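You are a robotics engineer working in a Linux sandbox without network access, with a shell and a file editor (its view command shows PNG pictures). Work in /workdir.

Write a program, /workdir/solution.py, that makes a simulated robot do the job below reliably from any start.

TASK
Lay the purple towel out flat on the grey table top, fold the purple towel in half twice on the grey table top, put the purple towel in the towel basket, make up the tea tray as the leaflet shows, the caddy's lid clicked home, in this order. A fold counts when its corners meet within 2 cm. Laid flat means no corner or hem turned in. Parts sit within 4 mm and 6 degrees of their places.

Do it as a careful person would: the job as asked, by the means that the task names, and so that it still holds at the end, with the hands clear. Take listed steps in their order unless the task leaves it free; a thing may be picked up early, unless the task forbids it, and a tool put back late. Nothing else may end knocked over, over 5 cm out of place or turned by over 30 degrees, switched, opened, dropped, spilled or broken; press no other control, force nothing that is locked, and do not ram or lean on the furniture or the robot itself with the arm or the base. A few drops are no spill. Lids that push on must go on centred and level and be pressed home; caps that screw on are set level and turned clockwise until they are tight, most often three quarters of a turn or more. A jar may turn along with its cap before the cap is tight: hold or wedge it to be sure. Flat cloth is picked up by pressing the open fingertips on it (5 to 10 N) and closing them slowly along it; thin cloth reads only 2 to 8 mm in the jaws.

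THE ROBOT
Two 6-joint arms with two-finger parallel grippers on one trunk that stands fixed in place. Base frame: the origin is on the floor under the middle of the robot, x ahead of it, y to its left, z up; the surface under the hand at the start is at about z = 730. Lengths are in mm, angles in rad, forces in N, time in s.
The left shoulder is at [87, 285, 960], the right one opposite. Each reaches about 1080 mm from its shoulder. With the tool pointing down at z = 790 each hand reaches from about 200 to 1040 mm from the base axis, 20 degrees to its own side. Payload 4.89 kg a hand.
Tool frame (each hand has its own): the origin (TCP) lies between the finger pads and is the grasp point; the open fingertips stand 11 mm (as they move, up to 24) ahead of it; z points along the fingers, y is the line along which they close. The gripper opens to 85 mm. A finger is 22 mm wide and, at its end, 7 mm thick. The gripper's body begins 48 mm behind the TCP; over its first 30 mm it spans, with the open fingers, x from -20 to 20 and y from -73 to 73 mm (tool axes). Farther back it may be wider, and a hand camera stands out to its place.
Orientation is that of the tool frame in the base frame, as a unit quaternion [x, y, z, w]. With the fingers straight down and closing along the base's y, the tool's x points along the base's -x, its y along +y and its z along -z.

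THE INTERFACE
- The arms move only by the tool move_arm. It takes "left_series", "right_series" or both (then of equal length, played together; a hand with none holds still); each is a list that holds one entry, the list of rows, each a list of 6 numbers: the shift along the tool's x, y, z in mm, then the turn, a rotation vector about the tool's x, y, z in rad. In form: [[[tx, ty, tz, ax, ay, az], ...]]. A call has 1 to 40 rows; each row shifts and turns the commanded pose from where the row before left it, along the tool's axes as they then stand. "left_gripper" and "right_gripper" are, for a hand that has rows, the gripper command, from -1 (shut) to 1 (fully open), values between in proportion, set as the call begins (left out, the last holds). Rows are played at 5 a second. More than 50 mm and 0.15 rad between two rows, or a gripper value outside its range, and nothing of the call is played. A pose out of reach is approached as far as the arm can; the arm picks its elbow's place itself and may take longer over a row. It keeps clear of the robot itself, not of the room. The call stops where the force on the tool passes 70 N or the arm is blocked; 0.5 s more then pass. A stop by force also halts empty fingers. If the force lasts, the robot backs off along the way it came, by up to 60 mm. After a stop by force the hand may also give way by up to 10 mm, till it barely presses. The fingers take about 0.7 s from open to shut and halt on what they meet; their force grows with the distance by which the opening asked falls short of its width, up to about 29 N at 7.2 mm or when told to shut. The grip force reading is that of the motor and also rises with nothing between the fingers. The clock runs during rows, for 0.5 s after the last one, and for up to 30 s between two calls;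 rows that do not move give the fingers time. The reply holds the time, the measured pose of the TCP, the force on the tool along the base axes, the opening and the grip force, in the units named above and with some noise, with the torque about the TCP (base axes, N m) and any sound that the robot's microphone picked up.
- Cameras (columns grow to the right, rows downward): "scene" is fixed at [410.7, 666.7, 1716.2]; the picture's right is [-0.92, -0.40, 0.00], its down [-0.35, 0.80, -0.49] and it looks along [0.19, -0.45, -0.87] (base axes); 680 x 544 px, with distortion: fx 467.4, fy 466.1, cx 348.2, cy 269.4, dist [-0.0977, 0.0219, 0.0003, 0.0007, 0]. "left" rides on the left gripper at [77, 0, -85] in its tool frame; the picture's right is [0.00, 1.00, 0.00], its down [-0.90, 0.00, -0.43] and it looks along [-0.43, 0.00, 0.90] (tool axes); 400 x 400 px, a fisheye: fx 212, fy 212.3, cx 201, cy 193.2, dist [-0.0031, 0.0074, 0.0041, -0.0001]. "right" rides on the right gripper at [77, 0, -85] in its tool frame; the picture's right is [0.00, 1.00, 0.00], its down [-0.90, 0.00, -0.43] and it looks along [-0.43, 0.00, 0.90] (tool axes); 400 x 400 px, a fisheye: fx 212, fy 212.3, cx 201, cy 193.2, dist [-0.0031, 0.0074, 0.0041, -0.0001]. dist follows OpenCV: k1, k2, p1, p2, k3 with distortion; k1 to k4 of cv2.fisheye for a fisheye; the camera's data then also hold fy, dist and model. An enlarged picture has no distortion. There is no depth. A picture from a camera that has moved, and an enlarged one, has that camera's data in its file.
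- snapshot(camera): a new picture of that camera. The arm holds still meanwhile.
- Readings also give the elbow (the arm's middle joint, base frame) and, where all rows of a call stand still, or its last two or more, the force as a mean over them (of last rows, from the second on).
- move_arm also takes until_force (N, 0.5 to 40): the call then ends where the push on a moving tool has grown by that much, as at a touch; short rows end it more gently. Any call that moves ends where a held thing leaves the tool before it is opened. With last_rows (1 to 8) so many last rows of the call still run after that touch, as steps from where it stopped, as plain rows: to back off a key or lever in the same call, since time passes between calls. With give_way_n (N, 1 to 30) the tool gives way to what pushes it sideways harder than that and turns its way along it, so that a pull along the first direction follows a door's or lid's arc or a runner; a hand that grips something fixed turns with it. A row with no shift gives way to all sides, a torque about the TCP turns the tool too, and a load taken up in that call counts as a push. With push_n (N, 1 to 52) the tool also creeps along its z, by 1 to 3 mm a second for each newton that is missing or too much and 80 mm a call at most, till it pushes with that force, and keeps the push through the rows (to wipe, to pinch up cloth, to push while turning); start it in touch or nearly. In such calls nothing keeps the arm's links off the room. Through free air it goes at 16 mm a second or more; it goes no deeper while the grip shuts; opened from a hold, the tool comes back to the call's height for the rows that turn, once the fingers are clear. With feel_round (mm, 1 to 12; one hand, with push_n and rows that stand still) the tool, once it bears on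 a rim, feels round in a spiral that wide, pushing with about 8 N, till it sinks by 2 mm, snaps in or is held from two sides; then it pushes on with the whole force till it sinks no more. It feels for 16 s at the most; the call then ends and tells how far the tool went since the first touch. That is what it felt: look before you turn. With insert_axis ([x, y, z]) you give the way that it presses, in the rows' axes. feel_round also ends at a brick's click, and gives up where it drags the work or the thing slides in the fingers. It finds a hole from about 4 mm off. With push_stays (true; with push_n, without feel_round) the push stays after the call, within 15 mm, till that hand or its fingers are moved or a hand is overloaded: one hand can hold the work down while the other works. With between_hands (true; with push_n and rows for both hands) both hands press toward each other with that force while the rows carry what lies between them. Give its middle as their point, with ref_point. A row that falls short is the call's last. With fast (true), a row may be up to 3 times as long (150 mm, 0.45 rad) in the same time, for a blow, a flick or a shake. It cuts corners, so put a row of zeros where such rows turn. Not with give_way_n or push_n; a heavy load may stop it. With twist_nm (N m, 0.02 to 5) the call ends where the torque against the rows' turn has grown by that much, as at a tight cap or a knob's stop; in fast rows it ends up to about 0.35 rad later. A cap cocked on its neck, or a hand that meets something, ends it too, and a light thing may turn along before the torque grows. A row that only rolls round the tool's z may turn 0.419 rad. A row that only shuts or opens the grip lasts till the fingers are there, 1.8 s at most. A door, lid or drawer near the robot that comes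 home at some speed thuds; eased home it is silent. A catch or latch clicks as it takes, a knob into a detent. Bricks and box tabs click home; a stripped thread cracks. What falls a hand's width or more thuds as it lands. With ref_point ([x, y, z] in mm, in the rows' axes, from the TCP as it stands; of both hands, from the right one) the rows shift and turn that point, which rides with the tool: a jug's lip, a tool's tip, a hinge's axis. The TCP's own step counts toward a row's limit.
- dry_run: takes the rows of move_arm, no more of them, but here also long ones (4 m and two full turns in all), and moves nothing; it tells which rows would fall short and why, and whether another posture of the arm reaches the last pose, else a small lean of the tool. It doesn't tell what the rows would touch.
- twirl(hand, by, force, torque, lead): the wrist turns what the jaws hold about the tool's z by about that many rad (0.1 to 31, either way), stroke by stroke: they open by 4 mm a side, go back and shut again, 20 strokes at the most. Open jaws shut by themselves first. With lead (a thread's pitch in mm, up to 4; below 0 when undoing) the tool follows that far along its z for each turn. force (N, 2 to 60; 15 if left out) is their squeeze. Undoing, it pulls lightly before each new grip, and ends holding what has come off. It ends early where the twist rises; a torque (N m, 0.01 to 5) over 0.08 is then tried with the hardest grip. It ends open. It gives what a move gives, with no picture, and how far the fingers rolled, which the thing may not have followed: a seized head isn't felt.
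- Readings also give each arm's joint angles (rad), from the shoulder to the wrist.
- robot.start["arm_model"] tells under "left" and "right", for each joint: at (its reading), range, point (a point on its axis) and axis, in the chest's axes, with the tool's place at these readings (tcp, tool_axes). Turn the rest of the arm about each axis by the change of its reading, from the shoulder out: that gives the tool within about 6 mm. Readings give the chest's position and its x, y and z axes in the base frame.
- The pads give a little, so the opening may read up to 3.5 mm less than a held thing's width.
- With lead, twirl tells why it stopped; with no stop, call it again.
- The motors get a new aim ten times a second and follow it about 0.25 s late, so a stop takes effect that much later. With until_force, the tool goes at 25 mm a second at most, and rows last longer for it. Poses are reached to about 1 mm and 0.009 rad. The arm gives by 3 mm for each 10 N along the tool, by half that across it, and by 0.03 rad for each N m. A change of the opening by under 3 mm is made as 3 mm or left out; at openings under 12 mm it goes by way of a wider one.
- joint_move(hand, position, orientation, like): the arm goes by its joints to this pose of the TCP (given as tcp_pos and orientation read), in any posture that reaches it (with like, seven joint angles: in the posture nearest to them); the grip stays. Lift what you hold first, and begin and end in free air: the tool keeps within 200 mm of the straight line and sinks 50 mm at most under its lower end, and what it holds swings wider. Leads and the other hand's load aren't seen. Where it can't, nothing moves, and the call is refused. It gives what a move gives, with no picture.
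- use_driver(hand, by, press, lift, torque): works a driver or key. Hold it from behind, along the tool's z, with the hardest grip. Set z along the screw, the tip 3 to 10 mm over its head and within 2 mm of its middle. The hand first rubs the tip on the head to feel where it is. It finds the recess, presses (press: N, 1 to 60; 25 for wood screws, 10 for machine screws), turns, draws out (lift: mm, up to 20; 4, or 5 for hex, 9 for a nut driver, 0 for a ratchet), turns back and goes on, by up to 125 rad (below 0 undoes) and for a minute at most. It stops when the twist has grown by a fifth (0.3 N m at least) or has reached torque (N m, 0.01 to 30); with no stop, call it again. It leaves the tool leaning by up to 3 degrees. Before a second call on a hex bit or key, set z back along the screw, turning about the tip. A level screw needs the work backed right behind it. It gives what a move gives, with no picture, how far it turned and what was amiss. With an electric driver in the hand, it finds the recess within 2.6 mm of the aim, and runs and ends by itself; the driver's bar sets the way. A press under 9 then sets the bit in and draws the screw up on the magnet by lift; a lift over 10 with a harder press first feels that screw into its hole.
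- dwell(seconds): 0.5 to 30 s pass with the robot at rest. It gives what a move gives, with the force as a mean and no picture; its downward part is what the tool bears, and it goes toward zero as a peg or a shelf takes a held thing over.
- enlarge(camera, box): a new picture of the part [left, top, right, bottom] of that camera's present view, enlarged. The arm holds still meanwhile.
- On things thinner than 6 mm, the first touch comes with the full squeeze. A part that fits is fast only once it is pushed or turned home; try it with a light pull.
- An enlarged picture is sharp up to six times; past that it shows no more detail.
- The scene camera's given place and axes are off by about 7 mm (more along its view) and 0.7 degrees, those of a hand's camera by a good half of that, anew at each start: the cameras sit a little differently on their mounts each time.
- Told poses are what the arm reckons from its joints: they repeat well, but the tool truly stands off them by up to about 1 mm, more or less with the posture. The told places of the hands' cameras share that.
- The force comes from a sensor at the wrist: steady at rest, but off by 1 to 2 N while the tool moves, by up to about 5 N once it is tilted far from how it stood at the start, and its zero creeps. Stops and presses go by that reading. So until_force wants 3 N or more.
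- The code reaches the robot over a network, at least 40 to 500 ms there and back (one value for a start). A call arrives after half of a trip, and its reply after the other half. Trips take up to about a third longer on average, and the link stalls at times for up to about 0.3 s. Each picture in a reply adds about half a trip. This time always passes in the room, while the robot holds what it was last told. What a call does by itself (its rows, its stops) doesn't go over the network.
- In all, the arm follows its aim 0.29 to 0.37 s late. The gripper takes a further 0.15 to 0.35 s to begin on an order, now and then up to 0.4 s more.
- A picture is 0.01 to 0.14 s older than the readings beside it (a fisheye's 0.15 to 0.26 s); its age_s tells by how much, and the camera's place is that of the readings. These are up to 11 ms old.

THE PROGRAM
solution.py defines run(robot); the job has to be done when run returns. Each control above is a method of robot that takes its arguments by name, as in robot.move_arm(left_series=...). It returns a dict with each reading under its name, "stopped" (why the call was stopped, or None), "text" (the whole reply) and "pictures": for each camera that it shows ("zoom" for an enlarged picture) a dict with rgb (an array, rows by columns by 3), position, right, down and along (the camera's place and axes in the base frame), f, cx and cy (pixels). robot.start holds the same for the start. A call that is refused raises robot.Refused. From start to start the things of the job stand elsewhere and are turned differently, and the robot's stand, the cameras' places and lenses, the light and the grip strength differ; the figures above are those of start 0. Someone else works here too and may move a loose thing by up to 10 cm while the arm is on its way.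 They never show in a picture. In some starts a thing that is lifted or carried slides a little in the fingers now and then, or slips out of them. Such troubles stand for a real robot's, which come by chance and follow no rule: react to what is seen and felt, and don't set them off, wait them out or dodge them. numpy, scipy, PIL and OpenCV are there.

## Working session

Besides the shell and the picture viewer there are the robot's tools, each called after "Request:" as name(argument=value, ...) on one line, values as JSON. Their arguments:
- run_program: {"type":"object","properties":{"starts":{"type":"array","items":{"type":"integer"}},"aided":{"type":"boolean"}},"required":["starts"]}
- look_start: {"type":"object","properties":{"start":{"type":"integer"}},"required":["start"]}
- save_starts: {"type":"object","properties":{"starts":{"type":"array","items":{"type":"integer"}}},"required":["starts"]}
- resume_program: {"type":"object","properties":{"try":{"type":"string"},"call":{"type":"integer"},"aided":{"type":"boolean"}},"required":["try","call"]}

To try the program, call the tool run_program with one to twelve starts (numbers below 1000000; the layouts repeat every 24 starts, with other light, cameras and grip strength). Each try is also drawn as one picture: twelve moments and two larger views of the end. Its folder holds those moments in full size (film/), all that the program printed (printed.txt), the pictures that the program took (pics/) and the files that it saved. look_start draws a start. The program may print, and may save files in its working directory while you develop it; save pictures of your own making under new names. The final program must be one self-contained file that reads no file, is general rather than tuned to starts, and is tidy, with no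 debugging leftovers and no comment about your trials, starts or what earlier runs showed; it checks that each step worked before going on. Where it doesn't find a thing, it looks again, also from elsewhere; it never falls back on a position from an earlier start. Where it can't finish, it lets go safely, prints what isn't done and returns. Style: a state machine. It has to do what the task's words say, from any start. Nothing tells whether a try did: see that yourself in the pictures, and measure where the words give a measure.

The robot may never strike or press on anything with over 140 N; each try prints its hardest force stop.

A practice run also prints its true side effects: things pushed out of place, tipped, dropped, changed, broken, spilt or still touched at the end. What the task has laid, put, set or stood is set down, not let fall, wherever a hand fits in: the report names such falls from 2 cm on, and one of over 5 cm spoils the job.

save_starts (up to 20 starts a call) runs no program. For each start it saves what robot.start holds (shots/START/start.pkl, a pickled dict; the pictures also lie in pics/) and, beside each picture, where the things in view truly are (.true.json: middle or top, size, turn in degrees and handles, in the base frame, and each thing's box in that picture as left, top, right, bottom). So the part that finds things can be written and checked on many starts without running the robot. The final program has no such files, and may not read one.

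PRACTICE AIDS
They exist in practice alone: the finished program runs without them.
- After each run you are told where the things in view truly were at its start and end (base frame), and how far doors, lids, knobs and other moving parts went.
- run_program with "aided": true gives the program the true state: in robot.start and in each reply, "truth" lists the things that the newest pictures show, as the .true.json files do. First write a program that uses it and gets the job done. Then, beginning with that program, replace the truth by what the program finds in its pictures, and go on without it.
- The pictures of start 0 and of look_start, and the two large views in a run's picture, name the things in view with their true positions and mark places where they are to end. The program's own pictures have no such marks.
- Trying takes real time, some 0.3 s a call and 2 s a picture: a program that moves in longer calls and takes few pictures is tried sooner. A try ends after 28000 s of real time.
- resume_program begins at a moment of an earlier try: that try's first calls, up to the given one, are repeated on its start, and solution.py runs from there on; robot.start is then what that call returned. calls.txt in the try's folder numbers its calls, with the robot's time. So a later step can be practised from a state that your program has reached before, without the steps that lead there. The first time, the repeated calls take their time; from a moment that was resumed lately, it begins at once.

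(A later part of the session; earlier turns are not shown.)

Request:
run_program(starts=[24,25,26,27,28,29,30,31,32,33,34,35], aided=true)

```text
start 24: the program crashed; ended at 6 s after 3 calls; force stops 0; side effects: none; picture: runs/024_start24/film.png
truly, at the start (base frame, mm): purple towel middle [640.0, 118.0, 750.0], its own corners [[547.0, 155.0, 733.0], [594.0, 54.0, 733.0], [617.0, -7.0, 737.0], [751.0, 234.0, 737.0]], 33% lying open; grey table top top [808.0, 120.0, 730.0], turned -90.0 degrees; chaki basket top [744.0, -138.0, 734.0], turned -80.0 degrees; lacquer tea tray middle [549.0, 460.0, 740.0], turned -88.0 degrees; clay teapot middle [832.0, 549.0, 762.0], turned -153.0 degrees; tea strainer middle [750.0, 355.0, 749.0], turned 81.0 degrees; clay teapot lid middle [857.0, 325.0, 744.0], turned 142.0 degrees; copper caddy middle [562.0, -104.0, 762.0], turned 134.0 degrees; inner caddy lid middle [529.0, -214.0, 739.0], turned -130.0 degrees; celadon cup middle [875.0, 202.0, 758.0], turned 117.0 degrees; celadon cup middle [608.0, 270.0, 758.0], turned -65.0 degrees; wrapped sweet middle [497.0, 12.0, 738.0], turned -25.0 degrees; outer caddy lid middle [499.0, -420.0, 745.0], turned -76.0 degrees; towel basket middle [744.0, -138.0, 744.0], turned -80.0 degrees
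truly, at the end (base frame, mm): purple towel middle [640.0, 118.0, 750.0], its own corners [[547.0, 155.0, 733.0], [594.0, 54.0, 733.0], [617.0, -7.0, 737.0], [751.0, 234.0, 737.0]], 33% lying open; grey table top top [808.0, 120.0, 730.0], turned -90.0 degrees; chaki basket top [744.0, -138.0, 734.0], turned -80.0 degrees; lacquer tea tray middle [549.0, 460.0, 740.0], turned -88.0 degrees; clay teapot middle [832.0, 549.0, 762.0], turned -153.0 degrees; tea strainer middle [750.0, 355.0, 749.0], turned 81.0 degrees; clay teapot lid middle [857.0, 325.0, 744.0], turned 142.0 degrees; copper caddy middle [562.0, -104.0, 762.0], turned 134.0 degrees; inner caddy lid middle [529.0, -214.0, 739.0], turned -130.0 degrees; celadon cup middle [875.0, 202.0, 758.0], turned 117.0 degrees; celadon cup middle [608.0, 270.0, 758.0], turned -65.0 degrees; wrapped sweet middle [497.0, 12.0, 738.0], turned -25.0 degrees; outer caddy lid middle [499.0, -420.0, 745.0], turned -76.0 degrees
Traceback (most recent call last):
  File "solution.py", line 384, in run
    v=rig.look(side,np.array([x,y]),210,420); keep(f'survey{i}',v,side=side,target=(x,y))
  File "solution.py", line 339, in look
    self.make_way(side, pose)
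    ~~~~~~~~~~~~~^^^^^^^^^^^^
  File "solution.py", line 300, in make_way
    other = self.pose(OTHER[side])
  File "solution.py", line 220, in pose
    axes = Rotation.from_quat(self.reading[side + "_orientation"]).as_matrix()
                              ~~~~~~~~~~~~^^^^^^^^^^^^^^^^^^^^^^^
KeyError: 'right_orientation'

start 25: the program crashed; ended at 6 s after 3 calls; force stops 0; side effects: none; picture: runs/024_start25/film.png
truly, at the start (base frame, mm): purple towel middle [680.0, -80.0, 749.0], its own corners [[588.0, -34.0, 733.0], [633.0, -139.0, 733.0], [658.0, -202.0, 738.0], [801.0, 30.0, 738.0]], 34% lying open; grey table top top [858.0, -80.0, 730.0], turned -90.0 degrees; chaki basket top [764.0, -460.0, 734.0], turned -91.0 degrees; lacquer tea tray middle [635.0, 355.0, 740.0], turned -172.0 degrees; clay teapot middle [926.0, 285.0, 762.0], turned 130.0 degrees; tea strainer middle [738.0, 75.0, 749.0], turned -173.0 degrees; clay teapot lid middle [863.0, 0.0, 744.0], turned 35.0 degrees; copper caddy middle [607.0, -211.0, 762.0], turned 167.0 degrees; inner caddy lid middle [725.0, -278.0, 739.0], turned -132.0 degrees; celadon cup middle [649.0, 92.0, 758.0], turned -55.0 degrees; celadon cup middle [551.0, -82.0, 758.0], turned 67.0 degrees; wrapped sweet middle [816.0, -175.0, 738.0], turned -12.0 degrees; outer caddy lid middle [561.0, -444.0, 745.0], turned -115.0 degrees; towel basket middle [764.0, -460.0, 744.0], turned -91.0 degrees
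truly, at the end (base frame, mm): purple towel middle [680.0, -80.0, 749.0], its own corners [[588.0, -34.0, 733.0], [633.0, -139.0, 733.0], [658.0, -202.0, 738.0], [801.0, 30.0, 738.0]], 34% lying open; grey table top top [858.0, -80.0, 730.0], turned -90.0 degrees; chaki basket top [764.0, -460.0, 734.0], turned -91.0 degrees; lacquer tea tray middle [635.0, 355.0, 740.0], turned -172.0 degrees; clay teapot middle [926.0, 285.0, 762.0], turned 130.0 degrees; tea strainer middle [738.0, 75.0, 749.0], turned -173.0 degrees; clay teapot lid middle [863.0, 0.0, 744.0], turned 35.0 degrees; copper caddy middle [607.0, -211.0, 762.0], turned 167.0 degrees; inner caddy lid middle [725.0, -278.0, 739.0], turned -132.0 degrees; celadon cup middle [649.0, 92.0, 758.0], turned -55.0 degrees; celadon cup middle [551.0, -82.0, 758.0], turned 67.0 degrees; wrapped sweet middle [816.0, -175.0, 738.0], turned -12.0 degrees; outer caddy lid middle [561.0, -444.0, 745.0], turned -115.0 degrees
Traceback (most recent call last):
  File "solution.py", line 384, in run
    v=rig.look(side,np.array([x,y]),210,420); keep(f'survey{i}',v,side=side,target=(x,y))
  File "solution.py", line 339, in look
    self.make_way(side, pose)
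    ~~~~~~~~~~~~~^^^^^^^^^^^^
  File "solution.py", line 300, in make_way
    other = self.pose(OTHER[side])
  File "solution.py", line 220, in pose
    axes = Rotation.from_quat(self.reading[side + "_orientation"]).as_matrix()
                              ~~~~~~~~~~~~^^^^^^^^^^^^^^^^^^^^^^^
KeyError: 'right_orientation'

start 26: the program crashed; ended at 6 s after 3 calls; force stops 0; side effects: none; picture: runs/024_start26/film.png
truly, at the start (base frame, mm): purple towel middle [653.0, -30.0, 751.0], its own corners [[558.0, 7.0, 736.0], [610.0, -97.0, 733.0], [636.0, -155.0, 738.0], [763.0, 86.0, 739.0]], 31% lying open; grey table top top [808.0, -80.0, 730.0], turned -90.0 degrees; chaki basket top [713.0, -440.0, 734.0], turned -77.0 degrees; lacquer tea tray middle [568.0, 216.0, 740.0], turned -77.0 degrees; clay teapot middle [835.0, 325.0, 762.0], turned 38.0 degrees; tea strainer middle [742.0, 176.0, 749.0], turned -90.0 degrees; clay teapot lid middle [878.0, 175.0, 744.0], turned -175.0 degrees; copper caddy middle [514.0, -300.0, 762.0], turned 29.0 degrees; inner caddy lid middle [501.0, -606.0, 739.0], turned 164.0 degrees; celadon cup middle [830.0, -12.0, 758.0], turned -121.0 degrees; celadon cup middle [548.0, -204.0, 758.0], turned 43.0 degrees; wrapped sweet middle [886.0, -197.0, 738.0], turned 127.0 degrees; outer caddy lid middle [471.0, -508.0, 745.0], turned -155.0 degrees; towel basket middle [713.0, -440.0, 744.0], turned -77.0 degrees
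truly, at the end (base frame, mm): purple towel middle [653.0, -30.0, 751.0], its own corners [[558.0, 7.0, 736.0], [610.0, -97.0, 733.0], [636.0, -155.0, 738.0], [763.0, 86.0, 739.0]], 31% lying open; grey table top top [808.0, -80.0, 730.0], turned -90.0 degrees; chaki basket top [713.0, -440.0, 734.0], turned -77.0 degrees; lacquer tea tray middle [568.0, 216.0, 740.0], turned -77.0 degrees; clay teapot middle [835.0, 325.0, 762.0], turned 38.0 degrees; tea strainer middle [742.0, 176.0, 749.0], turned -90.0 degrees; clay teapot lid middle [878.0, 175.0, 744.0], turned -175.0 degrees; copper caddy middle [514.0, -300.0, 762.0], turned 29.0 degrees; inner caddy lid middle [501.0, -606.0, 739.0], turned 164.0 degrees; celadon cup middle [830.0, -12.0, 758.0], turned -121.0 degrees; celadon cup middle [548.0, -204.0, 758.0], turned 43.0 degrees; wrapped sweet middle [886.0, -197.0, 738.0], turned 127.0 degrees; outer caddy lid middle [471.0, -508.0, 745.0], turned -155.0 degrees; towel basket middle [713.0, -440.0, 744.0], turned -77.0 degrees
Traceback (most recent call last):
  File "solution.py", line 384, in run
    v=rig.look(side,np.array([x,y]),210,420); keep(f'survey{i}',v,side=side,target=(x,y))
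  File "solution.py", line 339, in look
    self.make_way(side, pose)
    ~~~~~~~~~~~~~^^^^^^^^^^^^
  File "solution.py", line 300, in make_way
    other = self.pose(OTHER[side])
  File "solution.py", line 220, in pose
    axes = Rotation.from_quat(self.reading[side + "_orientation"]).as_matrix()
                              ~~~~~~~~~~~~^^^^^^^^^^^^^^^^^^^^^^^
KeyError: 'right_orientation'

start 27: the program crashed; ended at 7 s after 3 calls; force stops 0; side effects: none; picture: runs/024_start27/film.png
truly, at the start (base frame, mm): purple towel middle [730.0, 70.0, 749.0], its own corners [[638.0, 116.0, 733.0], [683.0, 11.0, 733.0], [708.0, -52.0, 738.0], [851.0, 180.0, 738.0]], 34% lying open; grey table top top [908.0, 70.0, 730.0], turned -90.0 degrees; chaki basket top [800.0, -264.0, 734.0], turned -101.0 degrees; lacquer tea tray middle [662.0, 348.0, 740.0], turned -86.0 degrees; clay teapot middle [867.0, 432.0, 762.0], turned 80.0 degrees; tea strainer middle [815.0, 268.0, 749.0], turned -4.0 degrees; clay teapot lid middle [914.0, 292.0, 744.0], turned 158.0 degrees; copper caddy middle [580.0, 45.0, 762.0], turned -122.0 degrees; inner caddy lid middle [687.0, -526.0, 739.0], turned -52.0 degrees; celadon cup middle [928.0, 49.0, 758.0], turned 124.0 degrees; celadon cup middle [905.0, 168.0, 758.0], turned -113.0 degrees; wrapped sweet middle [936.0, -92.0, 738.0], turned -151.0 degrees; outer caddy lid middle [595.0, -249.0, 745.0], turned 26.0 degrees; towel basket middle [800.0, -264.0, 744.0], turned -101.0 degrees
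truly, at the end (base frame, mm): purple towel middle [730.0, 70.0, 749.0], its own corners [[638.0, 116.0, 733.0], [683.0, 11.0, 733.0], [708.0, -52.0, 738.0], [851.0, 180.0, 738.0]], 34% lying open; grey table top top [908.0, 70.0, 730.0], turned -90.0 degrees; chaki basket top [800.0, -264.0, 734.0], turned -101.0 degrees; lacquer tea tray middle [662.0, 348.0, 740.0], turned -86.0 degrees; clay teapot middle [867.0, 432.0, 762.0], turned 80.0 degrees; tea strainer middle [815.0, 268.0, 749.0], turned -4.0 degrees; clay teapot lid middle [914.0, 292.0, 744.0], turned 158.0 degrees; copper caddy middle [580.0, 45.0, 762.0], turned -122.0 degrees; inner caddy lid middle [687.0, -526.0, 739.0], turned -52.0 degrees; celadon cup middle [928.0, 49.0, 758.0], turned 124.0 degrees; celadon cup middle [905.0, 168.0, 758.0], turned -113.0 degrees; wrapped sweet middle [936.0, -92.0, 738.0], turned -151.0 degrees; outer caddy lid middle [595.0, -249.0, 745.0], turned 26.0 degrees
Traceback (most recent call last):
  File "solution.py", line 384, in run
    v=rig.look(side,np.array([x,y]),210,420); keep(f'survey{i}',v,side=side,target=(x,y))
  File "solution.py", line 339, in look
    self.make_way(side, pose)
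    ~~~~~~~~~~~~~^^^^^^^^^^^^
  File "solution.py", line 300, in make_way
    other = self.pose(OTHER[side])
  File "solution.py", line 220, in pose
    axes = Rotation.from_quat(self.reading[side + "_orientation"]).as_matrix()
                              ~~~~~~~~~~~~^^^^^^^^^^^^^^^^^^^^^^^
KeyError: 'right_orientation'

start 28: the program crashed; ended at 6 s after 3 calls; force stops 0; side effects: none; picture: runs/024_start28/film.png
truly, at the start (base frame, mm): purple towel middle [727.0, 30.0, 750.0], its own corners [[628.0, 75.0, 738.0], [678.0, -32.0, 733.0], [704.0, -94.0, 738.0], [837.0, 146.0, 739.0]], 31% lying open; grey table top top [908.0, 20.0, 730.0], turned -90.0 degrees; chaki basket top [882.0, -326.0, 734.0], turned -91.0 degrees; lacquer tea tray middle [665.0, 364.0, 740.0], turned -99.0 degrees; clay teapot middle [925.0, 502.0, 762.0], turned 129.0 degrees; tea strainer middle [861.0, 266.0, 749.0], turned -153.0 degrees; clay teapot lid middle [979.0, 253.0, 744.0], turned -86.0 degrees; copper caddy middle [621.0, -169.0, 762.0], turned -172.0 degrees; inner caddy lid middle [704.0, -169.0, 739.0], turned 53.0 degrees; celadon cup middle [958.0, 116.0, 758.0], turned 9.0 degrees; celadon cup middle [748.0, 158.0, 758.0], turned 132.0 degrees; wrapped sweet middle [931.0, -117.0, 738.0], turned -109.0 degrees; outer caddy lid middle [656.0, -343.0, 745.0], turned 53.0 degrees; towel basket middle [882.0, -326.0, 744.0], turned -91.0 degrees
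truly, at the end (base frame, mm): purple towel middle [727.0, 30.0, 750.0], its own corners [[628.0, 75.0, 738.0], [678.0, -32.0, 733.0], [704.0, -94.0, 738.0], [837.0, 146.0, 739.0]], 31% lying open; grey table top top [908.0, 20.0, 730.0], turned -90.0 degrees; chaki basket top [882.0, -326.0, 734.0], turned -91.0 degrees; lacquer tea tray middle [665.0, 364.0, 740.0], turned -99.0 degrees; clay teapot middle [925.0, 502.0, 762.0], turned 129.0 degrees; tea strainer middle [861.0, 266.0, 749.0], turned -153.0 degrees; clay teapot lid middle [979.0, 253.0, 744.0], turned -86.0 degrees; copper caddy middle [621.0, -169.0, 762.0], turned -172.0 degrees; inner caddy lid middle [704.0, -169.0, 739.0], turned 53.0 degrees; celadon cup middle [958.0, 116.0, 758.0], turned 9.0 degrees; celadon cup middle [748.0, 158.0, 758.0], turned 132.0 degrees; wrapped sweet middle [931.0, -117.0, 738.0], turned -109.0 degrees; outer caddy lid middle [656.0, -343.0, 745.0], turned 53.0 degrees
Traceback (most recent call last):
  File "solution.py", line 384, in run
    v=rig.look(side,np.array([x,y]),210,420); keep(f'survey{i}',v,side=side,target=(x,y))
  File "solution.py", line 339, in look
    self.make_way(side, pose)
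    ~~~~~~~~~~~~~^^^^^^^^^^^^
  File "solution.py", line 300, in make_way
    other = self.pose(OTHER[side])
  File "solution.py", line 220, in pose
    axes = Rotation.from_quat(self.reading[side + "_orientation"]).as_matrix()
                              ~~~~~~~~~~~~^^^^^^^^^^^^^^^^^^^^^^^
KeyError: 'right_orientation'

start 29: the program crashed; ended at 6 s after 3 calls; force stops 0; side effects: none; picture: runs/024_start29/film.png
truly, at the start (base frame, mm): purple towel middle [680.0, 120.0, 749.0], its own corners [[588.0, 166.0, 733.0], [633.0, 61.0, 733.0], [658.0, -2.0, 738.0], [801.0, 230.0, 738.0]], 34% lying open; grey table top top [858.0, 120.0, 730.0], turned -90.0 degrees; chaki basket top [638.0, -170.0, 734.0], turned -66.0 degrees; lacquer tea tray middle [612.0, 374.0, 740.0], turned -92.0 degrees; clay teapot middle [859.0, 638.0, 762.0], turned 64.0 degrees; tea strainer middle [826.0, 364.0, 749.0], turned -171.0 degrees; clay teapot lid middle [963.0, 334.0, 744.0], turned -67.0 degrees; copper caddy middle [529.0, 126.0, 762.0], turned 177.0 degrees; inner caddy lid middle [655.0, -427.0, 739.0], turned -49.0 degrees; celadon cup middle [859.0, 188.0, 758.0], turned -134.0 degrees; celadon cup middle [827.0, -37.0, 758.0], turned -90.0 degrees; wrapped sweet middle [934.0, -19.0, 738.0], turned -120.0 degrees; outer caddy lid middle [529.0, -366.0, 745.0], turned 4.0 degrees; towel basket middle [638.0, -170.0, 744.0], turned -66.0 degrees
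truly, at the end (base frame, mm): purple towel middle [680.0, 120.0, 749.0], its own corners [[588.0, 166.0, 733.0], [633.0, 61.0, 733.0], [658.0, -2.0, 738.0], [801.0, 230.0, 738.0]], 34% lying open; chaki basket top [638.0, -170.0, 734.0], turned -66.0 degrees; lacquer tea tray middle [612.0, 374.0, 740.0], turned -92.0 degrees; clay teapot middle [859.0, 638.0, 762.0], turned 64.0 degrees; tea strainer middle [826.0, 364.0, 749.0], turned -171.0 degrees; clay teapot lid middle [963.0, 334.0, 744.0], turned -67.0 degrees; copper caddy middle [529.0, 126.0, 762.0], turned 177.0 degrees; inner caddy lid middle [655.0, -427.0, 739.0], turned -49.0 degrees; celadon cup middle [859.0, 188.0, 758.0], turned -134.0 degrees; celadon cup middle [827.0, -37.0, 758.0], turned -90.0 degrees; wrapped sweet middle [934.0, -19.0, 738.0], turned -120.0 degrees; outer caddy lid middle [529.0, -366.0, 745.0], turned 4.0 degrees; towel basket middle [638.0, -170.0, 744.0], turned -66.0 degrees
Traceback (most recent call last):
  File "solution.py", line 384, in run
    v=rig.look(side,np.array([x,y]),210,420); keep(f'survey{i}',v,side=side,target=(x,y))
  File "solution.py", line 339, in look
    self.make_way(side, pose)
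    ~~~~~~~~~~~~~^^^^^^^^^^^^
  File "solution.py", line 300, in make_way
    other = self.pose(OTHER[side])
  File "solution.py", line 220, in pose
    axes = Rotation.from_quat(self.reading[side + "_orientation"]).as_matrix()
                              ~~~~~~~~~~~~^^^^^^^^^^^^^^^^^^^^^^^
KeyError: 'right_orientation'

start 30: the program crashed; ended at 6 s after 3 calls; force stops 0; side effects: none; picture: runs/024_start30/film.png
truly, at the start (base frame, mm): purple towel middle [655.0, -44.0, 750.0], its own corners [[565.0, 11.0, 733.0], [596.0, -102.0, 733.0], [620.0, -160.0, 737.0], [784.0, 50.0, 738.0]], 31% lying open; grey table top top [808.0, -30.0, 730.0], turned -90.0 degrees; chaki basket top [762.0, -380.0, 734.0], turned -113.0 degrees; lacquer tea tray middle [594.0, 337.0, 740.0], turned -87.0 degrees; clay teapot middle [942.0, 362.0, 762.0], turned -48.0 degrees; tea strainer middle [646.0, 116.0, 749.0], turned -102.0 degrees; clay teapot lid middle [741.0, 134.0, 744.0], turned -170.0 degrees; copper caddy middle [549.0, -233.0, 762.0], turned 161.0 degrees; inner caddy lid middle [512.0, -121.0, 739.0], turned 167.0 degrees; celadon cup middle [820.0, -59.0, 758.0], turned -90.0 degrees; celadon cup middle [875.0, 133.0, 758.0], turned -70.0 degrees; wrapped sweet middle [773.0, -175.0, 738.0], turned -26.0 degrees; outer caddy lid middle [610.0, -576.0, 745.0], turned -4.0 degrees; towel basket middle [762.0, -380.0, 744.0], turned -113.0 degrees
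truly, at the end (base frame, mm): purple towel middle [655.0, -44.0, 750.0], its own corners [[565.0, 11.0, 733.0], [596.0, -102.0, 733.0], [620.0, -160.0, 737.0], [784.0, 50.0, 738.0]], 31% lying open; grey table top top [808.0, -30.0, 730.0], turned -90.0 degrees; chaki basket top [762.0, -380.0, 734.0], turned -113.0 degrees; lacquer tea tray middle [594.0, 337.0, 740.0], turned -87.0 degrees; clay teapot middle [942.0, 362.0, 762.0], turned -48.0 degrees; tea strainer middle [646.0, 116.0, 749.0], turned -102.0 degrees; clay teapot lid middle [741.0, 134.0, 744.0], turned -170.0 degrees; copper caddy middle [549.0, -233.0, 762.0], turned 161.0 degrees; inner caddy lid middle [512.0, -121.0, 739.0], turned 167.0 degrees; celadon cup middle [820.0, -59.0, 758.0], turned -90.0 degrees; celadon cup middle [875.0, 133.0, 758.0], turned -70.0 degrees; wrapped sweet middle [773.0, -175.0, 738.0], turned -26.0 degrees; outer caddy lid middle [610.0, -576.0, 745.0], turned -4.0 degrees
Traceback (most recent call last):
  File "solution.py", line 384, in run
    v=rig.look(side,np.array([x,y]),210,420); keep(f'survey{i}',v,side=side,target=(x,y))
  File "solution.py", line 339, in look
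    self.make_way(side, pose)
    ~~~~~~~~~~~~~^^^^^^^^^^^^
  File "solution.py", line 300, in make_way
    other = self.pose(OTHER[side])
  File "solution.py", line 220, in pose
    axes = Rotation.from_quat(self.reading[side + "_orientation"]).as_matrix()
                              ~~~~~~~~~~~~^^^^^^^^^^^^^^^^^^^^^^^
KeyError: 'right_orientation'

start 31: the program crashed; ended at 7 s after 3 calls; force stops 0; side effects: none; picture: runs/024_start31/film.png
truly, at the start (base frame, mm): purple towel middle [725.0, -16.0, 751.0], its own corners [[630.0, 29.0, 735.0], [676.0, -78.0, 733.0], [692.0, -132.0, 733.0], [847.0, 85.0, 738.0]], 35% lying open; grey table top top [908.0, -80.0, 730.0], turned -90.0 degrees; chaki basket top [898.0, -437.0, 734.0], turned -94.0 degrees; lacquer tea tray middle [657.0, 296.0, 740.0], turned -93.0 degrees; clay teapot middle [991.0, 361.0, 762.0], turned -144.0 degrees; tea strainer middle [844.0, 234.0, 749.0], turned -160.0 degrees; clay teapot lid middle [922.0, -6.0, 744.0], turned 21.0 degrees; copper caddy middle [690.0, -417.0, 762.0], turned -128.0 degrees; inner caddy lid middle [719.0, -273.0, 739.0], turned 11.0 degrees; celadon cup middle [960.0, -103.0, 758.0], turned 55.0 degrees; celadon cup middle [804.0, 102.0, 758.0], turned 168.0 degrees; wrapped sweet middle [846.0, -214.0, 738.0], turned 0.0 degrees; outer caddy lid middle [683.0, -626.0, 745.0], turned -118.0 degrees; towel basket middle [898.0, -437.0, 744.0], turned -94.0 degrees
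truly, at the end (base frame, mm): purple towel middle [725.0, -16.0, 751.0], its own corners [[630.0, 29.0, 735.0], [676.0, -78.0, 733.0], [692.0, -132.0, 733.0], [847.0, 85.0, 738.0]], 35% lying open; grey table top top [908.0, -80.0, 730.0], turned -90.0 degrees; chaki basket top [898.0, -437.0, 734.0], turned -94.0 degrees; lacquer tea tray middle [657.0, 296.0, 740.0], turned -93.0 degrees; clay teapot middle [991.0, 361.0, 762.0], turned -144.0 degrees; tea strainer middle [844.0, 234.0, 749.0], turned -160.0 degrees; clay teapot lid middle [922.0, -6.0, 744.0], turned 21.0 degrees; copper caddy middle [690.0, -417.0, 762.0], turned -128.0 degrees; inner caddy lid middle [719.0, -273.0, 739.0], turned 11.0 degrees; celadon cup middle [960.0, -103.0, 758.0], turned 55.0 degrees; celadon cup middle [804.0, 102.0, 758.0], turned 168.0 degrees; wrapped sweet middle [846.0, -214.0, 738.0], turned 0.0 degrees; outer caddy lid middle [683.0, -626.0, 745.0], turned -118.0 degrees
Traceback (most recent call last):
  File "solution.py", line 384, in run
    v=rig.look(side,np.array([x,y]),210,420); keep(f'survey{i}',v,side=side,target=(x,y))
  File "solution.py", line 339, in look
    self.make_way(side, pose)
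    ~~~~~~~~~~~~~^^^^^^^^^^^^
  File "solution.py", line 300, in make_way
    other = self.pose(OTHER[side])
  File "solution.py", line 220, in pose
    axes = Rotation.from_quat(self.reading[side + "_orientation"]).as_matrix()
                              ~~~~~~~~~~~~^^^^^^^^^^^^^^^^^^^^^^^
KeyError: 'right_orientation'

start 32: the program crashed; ended at 7 s after 3 calls; force stops 0; side effects: none; picture: runs/024_start32/film.png
truly, at the start (base frame, mm): purple towel middle [730.0, 20.0, 749.0], its own corners [[638.0, 66.0, 733.0], [683.0, -39.0, 733.0], [708.0, -102.0, 738.0], [851.0, 130.0, 738.0]], 34% lying open; grey table top top [908.0, 20.0, 730.0], turned -90.0 degrees; chaki basket top [809.0, -381.0, 734.0], turned 79.0 degrees; lacquer tea tray middle [712.0, 387.0, 740.0], turned -96.0 degrees; clay teapot middle [914.0, 480.0, 762.0], turned 64.0 degrees; tea strainer middle [637.0, 202.0, 749.0], turned -16.0 degrees; clay teapot lid middle [950.0, 179.0, 744.0], turned 106.0 degrees; copper caddy middle [647.0, -151.0, 762.0], turned 98.0 degrees; inner caddy lid middle [584.0, -251.0, 739.0], turned 47.0 degrees; celadon cup middle [846.0, -150.0, 758.0], turned -77.0 degrees; celadon cup middle [850.0, 197.0, 758.0], turned 43.0 degrees; wrapped sweet middle [973.0, -100.0, 738.0], turned -76.0 degrees; outer caddy lid middle [635.0, -414.0, 745.0], turned 83.0 degrees; towel basket middle [809.0, -381.0, 744.0], turned 79.0 degrees
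truly, at the end (base frame, mm): purple towel middle [730.0, 20.0, 749.0], its own corners [[638.0, 66.0, 733.0], [683.0, -39.0, 733.0], [708.0, -102.0, 738.0], [851.0, 130.0, 738.0]], 34% lying open; grey table top top [908.0, 20.0, 730.0], turned -90.0 degrees; chaki basket top [809.0, -381.0, 734.0], turned 79.0 degrees; lacquer tea tray middle [712.0, 387.0, 740.0], turned -96.0 degrees; clay teapot middle [914.0, 480.0, 762.0], turned 64.0 degrees; tea strainer middle [637.0, 202.0, 749.0], turned -16.0 degrees; clay teapot lid middle [950.0, 179.0, 744.0], turned 106.0 degrees; copper caddy middle [647.0, -151.0, 762.0], turned 98.0 degrees; inner caddy lid middle [584.0, -251.0, 739.0], turned 47.0 degrees; celadon cup middle [846.0, -150.0, 758.0], turned -77.0 degrees; celadon cup middle [850.0, 197.0, 758.0], turned 43.0 degrees; wrapped sweet middle [973.0, -100.0, 738.0], turned -76.0 degrees; outer caddy lid middle [635.0, -414.0, 745.0], turned 83.0 degrees
Traceback (most recent call last):
  File "solution.py", line 384, in run
    v=rig.look(side,np.array([x,y]),210,420); keep(f'survey{i}',v,side=side,target=(x,y))
  File "solution.py", line 339, in look
    self.make_way(side, pose)
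    ~~~~~~~~~~~~~^^^^^^^^^^^^
  File "solution.py", line 300, in make_way
    other = self.pose(OTHER[side])
  File "solution.py", line 220, in pose
    axes = Rotation.from_quat(self.reading[side + "_orientation"]).as_matrix()
                              ~~~~~~~~~~~~^^^^^^^^^^^^^^^^^^^^^^^
KeyError: 'right_orientation'

start 33: the program crashed; ended at 6 s after 3 calls; force stops 0; side effects: none; picture: runs/024_start33/film.png
truly, at the start (base frame, mm): purple towel middle [680.0, 120.0, 749.0], its own corners [[588.0, 166.0, 733.0], [633.0, 61.0, 733.0], [658.0, -2.0, 738.0], [801.0, 230.0, 738.0]], 34% lying open; grey table top top [858.0, 120.0, 730.0], turned -90.0 degrees; chaki basket top [816.0, -243.0, 734.0], turned 87.0 degrees; lacquer tea tray middle [625.0, 459.0, 740.0], turned -83.0 degrees; clay teapot middle [970.0, 496.0, 762.0], turned -78.0 degrees; tea strainer middle [640.0, 246.0, 749.0], turned 113.0 degrees; clay teapot lid middle [843.0, 357.0, 744.0], turned 6.0 degrees; copper caddy middle [534.0, 37.0, 762.0], turned -64.0 degrees; inner caddy lid middle [621.0, -279.0, 739.0], turned 130.0 degrees; celadon cup middle [854.0, 181.0, 758.0], turned 143.0 degrees; celadon cup middle [903.0, 51.0, 758.0], turned 21.0 degrees; wrapped sweet middle [912.0, -47.0, 738.0], turned -76.0 degrees; outer caddy lid middle [538.0, -297.0, 745.0], turned -175.0 degrees; towel basket middle [816.0, -243.0, 744.0], turned 87.0 degrees
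truly, at the end (base frame, mm): purple towel middle [680.0, 120.0, 749.0], its own corners [[588.0, 166.0, 733.0], [633.0, 61.0, 733.0], [658.0, -2.0, 738.0], [801.0, 230.0, 738.0]], 34% lying open; grey table top top [858.0, 120.0, 730.0], turned -90.0 degrees; chaki basket top [816.0, -243.0, 734.0], turned 87.0 degrees; lacquer tea tray middle [625.0, 459.0, 740.0], turned -83.0 degrees; clay teapot middle [970.0, 496.0, 762.0], turned -78.0 degrees; tea strainer middle [640.0, 246.0, 749.0], turned 113.0 degrees; clay teapot lid middle [843.0, 357.0, 744.0], turned 6.0 degrees; copper caddy middle [534.0, 37.0, 762.0], turned -64.0 degrees; inner caddy lid middle [621.0, -279.0, 739.0], turned 130.0 degrees; celadon cup middle [854.0, 181.0, 758.0], turned 143.0 degrees; celadon cup middle [903.0, 51.0, 758.0], turned 21.0 degrees; wrapped sweet middle [912.0, -47.0, 738.0], turned -76.0 degrees; outer caddy lid middle [538.0, -297.0, 745.0], turned -175.0 degrees
Traceback (most recent call last):
  File "solution.py", line 384, in run
    v=rig.look(side,np.array([x,y]),210,420); keep(f'survey{i}',v,side=side,target=(x,y))
  File "solution.py", line 339, in look
    self.make_way(side, pose)
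    ~~~~~~~~~~~~~^^^^^^^^^^^^
  File "solution.py", line 300, in make_way
    other = self.pose(OTHER[side])
  File "solution.py", line 220, in pose
    axes = Rotation.from_quat(self.reading[side + "_orientation"]).as_matrix()
                              ~~~~~~~~~~~~^^^^^^^^^^^^^^^^^^^^^^^
KeyError: 'right_orientation'

start 34: the program crashed; ended at 6 s after 3 calls; force stops 0; side effects: none; picture: runs/024_start34/film.png
truly, at the start (base frame, mm): purple towel middle [700.0, 85.0, 750.0], its own corners [[597.0, 112.0, 735.0], [659.0, 17.0, 733.0], [686.0, -35.0, 733.0], [796.0, 216.0, 739.0]], 34% lying open; grey table top top [908.0, 20.0, 730.0], turned -90.0 degrees; chaki basket top [827.0, -322.0, 734.0], turned -135.0 degrees; lacquer tea tray middle [652.0, 333.0, 740.0], turned -91.0 degrees; clay teapot middle [860.0, 522.0, 762.0], turned -168.0 degrees; tea strainer middle [808.0, 301.0, 749.0], turned 18.0 degrees; clay teapot lid middle [920.0, 47.0, 744.0], turned -90.0 degrees; copper caddy middle [594.0, -56.0, 762.0], turned 38.0 degrees; inner caddy lid middle [624.0, -241.0, 739.0], turned 102.0 degrees; celadon cup middle [904.0, 247.0, 758.0], turned 77.0 degrees; celadon cup middle [897.0, -60.0, 758.0], turned -66.0 degrees; wrapped sweet middle [990.0, -39.0, 738.0], turned 91.0 degrees; outer caddy lid middle [629.0, -426.0, 745.0], turned -175.0 degrees; towel basket middle [827.0, -322.0, 744.0], turned -135.0 degrees
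truly, at the end (base frame, mm): purple towel middle [700.0, 85.0, 750.0], its own corners [[597.0, 112.0, 735.0], [659.0, 17.0, 733.0], [686.0, -35.0, 733.0], [796.0, 216.0, 739.0]], 34% lying open; chaki basket top [827.0, -322.0, 734.0], turned -135.0 degrees; lacquer tea tray middle [652.0, 333.0, 740.0], turned -91.0 degrees; clay teapot middle [860.0, 522.0, 762.0], turned -168.0 degrees; tea strainer middle [808.0, 301.0, 749.0], turned 18.0 degrees; copper caddy middle [594.0, -56.0, 762.0], turned 38.0 degrees; inner caddy lid middle [624.0, -241.0, 739.0], turned 102.0 degrees; celadon cup middle [904.0, 247.0, 758.0], turned 77.0 degrees; celadon cup middle [897.0, -60.0, 758.0], turned -66.0 degrees; outer caddy lid middle [629.0, -426.0, 745.0], turned -175.0 degrees
Traceback (most recent call last):
  File "solution.py", line 384, in run
    v=rig.look(side,np.array([x,y]),210,420); keep(f'survey{i}',v,side=side,target=(x,y))
  File "solution.py", line 339, in look
    self.make_way(side, pose)
    ~~~~~~~~~~~~~^^^^^^^^^^^^
  File "solution.py", line 300, in make_way
    other = self.pose(OTHER[side])
  File "solution.py", line 220, in pose
    axes = Rotation.from_quat(self.reading[side + "_orientation"]).as_matrix()
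                              ~~~~~~~~~~~~^^^^^^^^^^^^^^^^^^^^^^^
KeyError: 'right_orientation'

start 35: the program crashed; ended at 6 s after 3 calls; force stops 0; side effects: none; picture: runs/024_start35/film.png
truly, at the start (base frame, mm): purple towel middle [677.0, 103.0, 750.0], its own corners [[583.0, 157.0, 736.0], [628.0, 45.0, 733.0], [638.0, -5.0, 734.0], [813.0, 189.0, 740.0]], 30% lying open; grey table top top [858.0, 70.0, 730.0], turned -90.0 degrees; chaki basket top [852.0, -290.0, 734.0], turned 67.0 degrees; lacquer tea tray middle [592.0, 385.0, 740.0], turned -86.0 degrees; clay teapot middle [872.0, 538.0, 762.0], turned -57.0 degrees; tea strainer middle [766.0, 276.0, 749.0], turned 154.0 degrees; clay teapot lid middle [1007.0, 343.0, 744.0], turned -160.0 degrees; copper caddy middle [626.0, -244.0, 762.0], turned -100.0 degrees; inner caddy lid middle [547.0, -65.0, 739.0], turned 173.0 degrees; celadon cup middle [880.0, 266.0, 758.0], turned 133.0 degrees; celadon cup middle [956.0, -73.0, 758.0], turned -175.0 degrees; wrapped sweet middle [712.0, -97.0, 738.0], turned 135.0 degrees; outer caddy lid middle [644.0, -391.0, 745.0], turned 56.0 degrees; towel basket middle [852.0, -290.0, 744.0], turned 67.0 degrees
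truly, at the end (base frame, mm): purple towel middle [677.0, 103.0, 750.0], its own corners [[583.0, 157.0, 736.0], [628.0, 45.0, 733.0], [638.0, -5.0, 734.0], [813.0, 189.0, 740.0]], 30% lying open; grey table top top [858.0, 70.0, 730.0], turned -90.0 degrees; chaki basket top [852.0, -290.0, 734.0], turned 67.0 degrees; lacquer tea tray middle [592.0, 385.0, 740.0], turned -86.0 degrees; clay teapot middle [872.0, 538.0, 762.0], turned -57.0 degrees; tea strainer middle [766.0, 276.0, 749.0], turned 154.0 degrees; clay teapot lid middle [1007.0, 343.0, 744.0], turned -160.0 degrees; copper caddy middle [626.0, -244.0, 762.0], turned -100.0 degrees; inner caddy lid middle [547.0, -65.0, 739.0], turned 173.0 degrees; celadon cup middle [880.0, 266.0, 758.0], turned 133.0 degrees; celadon cup middle [956.0, -73.0, 758.0], turned -175.0 degrees; wrapped sweet middle [712.0, -97.0, 738.0], turned 135.0 degrees; outer caddy lid middle [644.0, -391.0, 745.0], turned 56.0 degrees
Traceback (most recent call last):
  File "solution.py", line 384, in run
    v=rig.look(side,np.array([x,y]),210,420); keep(f'survey{i}',v,side=side,target=(x,y))
  File "solution.py", line 339, in look
    self.make_way(side, pose)
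    ~~~~~~~~~~~~~^^^^^^^^^^^^
  File "solution.py", line 300, in make_way
    other = self.pose(OTHER[side])
  File "solution.py", line 220, in pose
    axes = Rotation.from_quat(self.reading[side + "_orientation"]).as_matrix()
                              ~~~~~~~~~~~~^^^^^^^^^^^^^^^^^^^^^^^
KeyError: 'right_orientation'
```

```bash
cd /workdir; tail -qn1 runs/024_*/log.txt | cut -c1-200; grep -h "unreach\|skip\|short" runs/024_*/log.txt | cut -c1-300 | sort | uniq -c | head -20
```

```text
   #3 enlarge {'camera': 'left', 'box': [99, 16, 301, 218]}
   #3 enlarge {'camera': 'left', 'box': [99, 16, 301, 218]}
   #3 enlarge {'camera': 'left', 'box': [100, 16, 302, 218]}
   #3 enlarge {'camera': 'left', 'box': [99, 16, 301, 218]}
   #3 enlarge {'camera': 'left', 'box': [100, 16, 302, 218]}
   #3 enlarge {'camera': 'left', 'box': [100, 16, 302, 218]}
   #3 enlarge {'camera': 'left', 'box': [98, 16, 300, 218]}
   #3 enlarge {'camera': 'left', 'box': [100, 16, 302, 218]}
   #3 enlarge {'camera': 'left', 'box': [99, 16, 301, 218]}
   #3 enlarge {'camera': 'left', 'box': [100, 15, 302, 217]}
   #3 enlarge {'camera': 'left', 'box': [99, 16, 301, 218]}
   #3 enlarge {'camera': 'left', 'box': [99, 16, 301, 218]}
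```

```bash
cd /workdir; ls; ls src exp tmp runs; cat mk.sh; cat src/a_geometry.py src/a2_view.py
```

```text
exp
mk.sh
pics
runs
shots
solution.py
src
start0
tmp
exp:
asm.py
base.py
data1.py
e1.py
e10.py
e11.py
e12.py
e13.py
e14.py
e2.py
e3.py
e4.py
e5.py
e6.py
e7.py
e8.py
e9.py

runs:
003_start0
004_start0
005_start1
005_start10
005_start11
005_start12
005_start21
005_start7
006_start12
007_start12
008_start12
009_start12
010_start12
011_start12
012_start12
013_start12
014_start12
015_start12
016_start12
017_start0
018_start0
019_start0
020_start0
021_start0
022_start0
023_start0
024_start24
024_start25
024_start26
024_start27
024_start28
024_start29
024_start30
024_start31
024_start32
024_start33
024_start34
024_start35

src:
a2_view.py
a_geometry.py
b_rig.py
dev.py

tmp:
a.png
b.png
c.png
last8.py
ld.py
leaf.py
m.py
m0.png
m12.png
m18.png
m6.png
mont.py
plan24.py
tile.py
tray_meas.py
#!/bin/bash
# dev build: core modules + dev + experiment
cd /workdir; cat $(ls src/[a-z]*_*.py | LC_ALL=C sort -t_ -k1,1) src/dev.py "$@" > solution.py; python3 -c "import solution"
"""Fold the purple towel into its basket, then make up the tea tray.

Lengths are in mm and angles in degrees, in the robot's base frame. A tool pose
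is [x, y, z, yaw, lean, roll]: with all angles zero the fingers point straight
down and close along y. Lean tips them toward the yawed x, roll toward the yawed y.
"""
from dataclasses import dataclass

import cv2
import numpy as np
from scipy.optimize import least_squares
from scipy.spatial.transform import Rotation

SIDES = ("left", "right")
OTHER = {"left": "right", "right": "left"}
UP = np.array([0.0, 0.0, 1.0])
TOOL_DOWN = np.diag([-1.0, 1.0, -1.0])
CAMERA_ON_TOOL = np.array([77.0, 0.0, -85.0])
FULL_OPEN = 85.0
TABLE_Z = 730.0
TABLE_SIZE = np.array([740.0, 1340.0])


class Trouble(Exception):
    """A step did not work and has to be tried afresh."""


# ---------------------------------------------------------------- geometry

def unit(vector):
    vector = np.asarray(vector, float)
    return vector / max(np.linalg.norm(vector), 1e-9)


def distance(a, b):
    return float(np.linalg.norm(np.asarray(a, float)[:2] - np.asarray(b, float)[:2]))


def heading(angle):
    angle = np.radians(angle)
    return np.stack([np.cos(angle), np.sin(angle)], -1)


def bearing(vector):
    return float(np.degrees(np.arctan2(vector[1], vector[0])))


def wrap(angle, period=360.0):
    return (angle + period / 2) % period - period / 2


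def turned(points, angle):
    """Points (x, y or x, y, z) turned about the vertical."""
    points = np.array(points, float)
    cos, sin = heading(angle)
    points[..., :2] = points[..., :2] @ np.array([[cos, sin], [-sin, cos]])
    return points


def at_height(points, z):
    points = np.asarray(points, float)[..., :2]
    return np.concatenate([points, np.broadcast_to(z, points.shape[:-1])[..., None]], -1)


def segment_gap(points, a, b):
    """Distance of points from the line segment a-b, in plan."""
    offsets = np.asarray(points, float)[..., :2] - a[:2]
    along = b[:2] - a[:2]
    share = np.clip(offsets @ along / max(along @ along, 1e-9), 0, 1)
    return np.linalg.norm(offsets - share[..., None] * along, axis=-1)


def box_gap(points, centre, yaw, half):
    """Distance of points from a rectangle, in plan; negative inside."""
    excess = np.abs(turned(np.asarray(points, float)[..., :2] - centre[:2], -yaw)) - half
    return np.linalg.norm(np.maximum(excess, 0), axis=-1) + np.minimum(excess.max(-1), 0)


def tool_axes(pose):
    yaw, lean, roll = np.radians(pose[3:])
    turn = Rotation.from_rotvec([0, 0, yaw]) * Rotation.from_rotvec([roll, -lean, 0])
    return turn.as_matrix() @ TOOL_DOWN


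def pose_from(position, axes):
    fingers = axes[:, 2]
    tilt = unit(fingers[:2]) * np.arccos(np.clip(-fingers[2], -1, 1))
    upright = Rotation.from_rotvec([-tilt[1], tilt[0], 0]).as_matrix() @ axes @ TOOL_DOWN
    yaw = bearing(upright[:2, 0])
    return np.array([*position, yaw, *np.degrees(turned(tilt, -yaw))])


def shifted(pose, shift):
    return np.concatenate([pose[:3] + shift, pose[3:]])


def with_height(pose, z):
    return shifted(pose, UP * (z - pose[2]))


def backed_off(pose, length):
    return shifted(pose, -length * tool_axes(pose)[:, 2])


def tips_ahead(width):
    """How far the fingertips stand ahead of the TCP at an opening."""
    return float(np.interp(width, [0, 20, 40, 60, 85], [24, 23.5, 21.5, 18, 11]))


def tip_pose(tip, width, yaw, lean=0.0, roll=0.0):
    """The tool pose that puts the middle of the fingertips at a point."""
    return backed_off(np.array([*tip, yaw, lean, roll], float), tips_ahead(width))


def gripper_points(width):
    """Points on the gripper's hull, in tool axes."""
    half, tip = width / 2, tips_ahead(width)
    rows = [(11, half + 1, tip), (11, half + 7, tip), (8, half + 14, tip - 6),
            (11, half + 7, tip - 20), (8, half + 14, tip - 22), (13, half + 14, tip - 40),
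            (15, half + 33, tip - 45), (15, (half + 105) / 2, tip - 68), (15, 71, tip - 88),
            (20, 20, -48), (38, 20, -100), (20, 38, -100), (45, 20, -170), (20, 45, -170)]
    points = [(sx * x, sy * y, z) for x, y, z in rows for sx in (-1, 0, 1) for sy in (-1, 1)]
    camera = [(63, -93), (85, -82), (100, -110), (-31, -83), (-57, -83)]
    return np.array(points + [(x, y, z) for x, z in camera for y in (-19, 0, 19)], float)


# ------------------------------------------------------------------ pictures

class View:
    """A picture with its camera, corrected for how the camera sits on its mount."""

    def __init__(self, picture, mount=np.zeros(6), grey=None):
        self.picture = picture
        self.rgb = np.asarray(picture["rgb"])
        axes = np.array([picture["right"], picture["down"], picture["along"]], float).T
        self.position = picture["position"] + axes @ mount[:3]
        self.axes = axes @ Rotation.from_rotvec(mount[3:], degrees=True).as_matrix()
        self.focal = np.array([picture["f"], picture.get("fy", picture["f"])], float)
        self.middle = np.array([picture["cx"], picture["cy"]], float)
        self.fisheye = picture["dist"] if picture.get("model") == "fisheye" else None
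        self.grey = grey

    def project(self, points):
        local = (np.asarray(points, float) - self.position) @ self.axes
        if self.fisheye is None:
            return local[..., :2] / np.maximum(local[..., 2:], 1e-3) * self.focal + self.middle
        off_axis = np.linalg.norm(local[..., :2], axis=-1, keepdims=True) + 1e-9
        angle = np.arctan2(off_axis, local[..., 2:])
        bent = angle * np.polyval([*self.fisheye[::-1], 1], angle ** 2)
        return local[..., :2] / off_axis * bent * self.focal + self.middle
```

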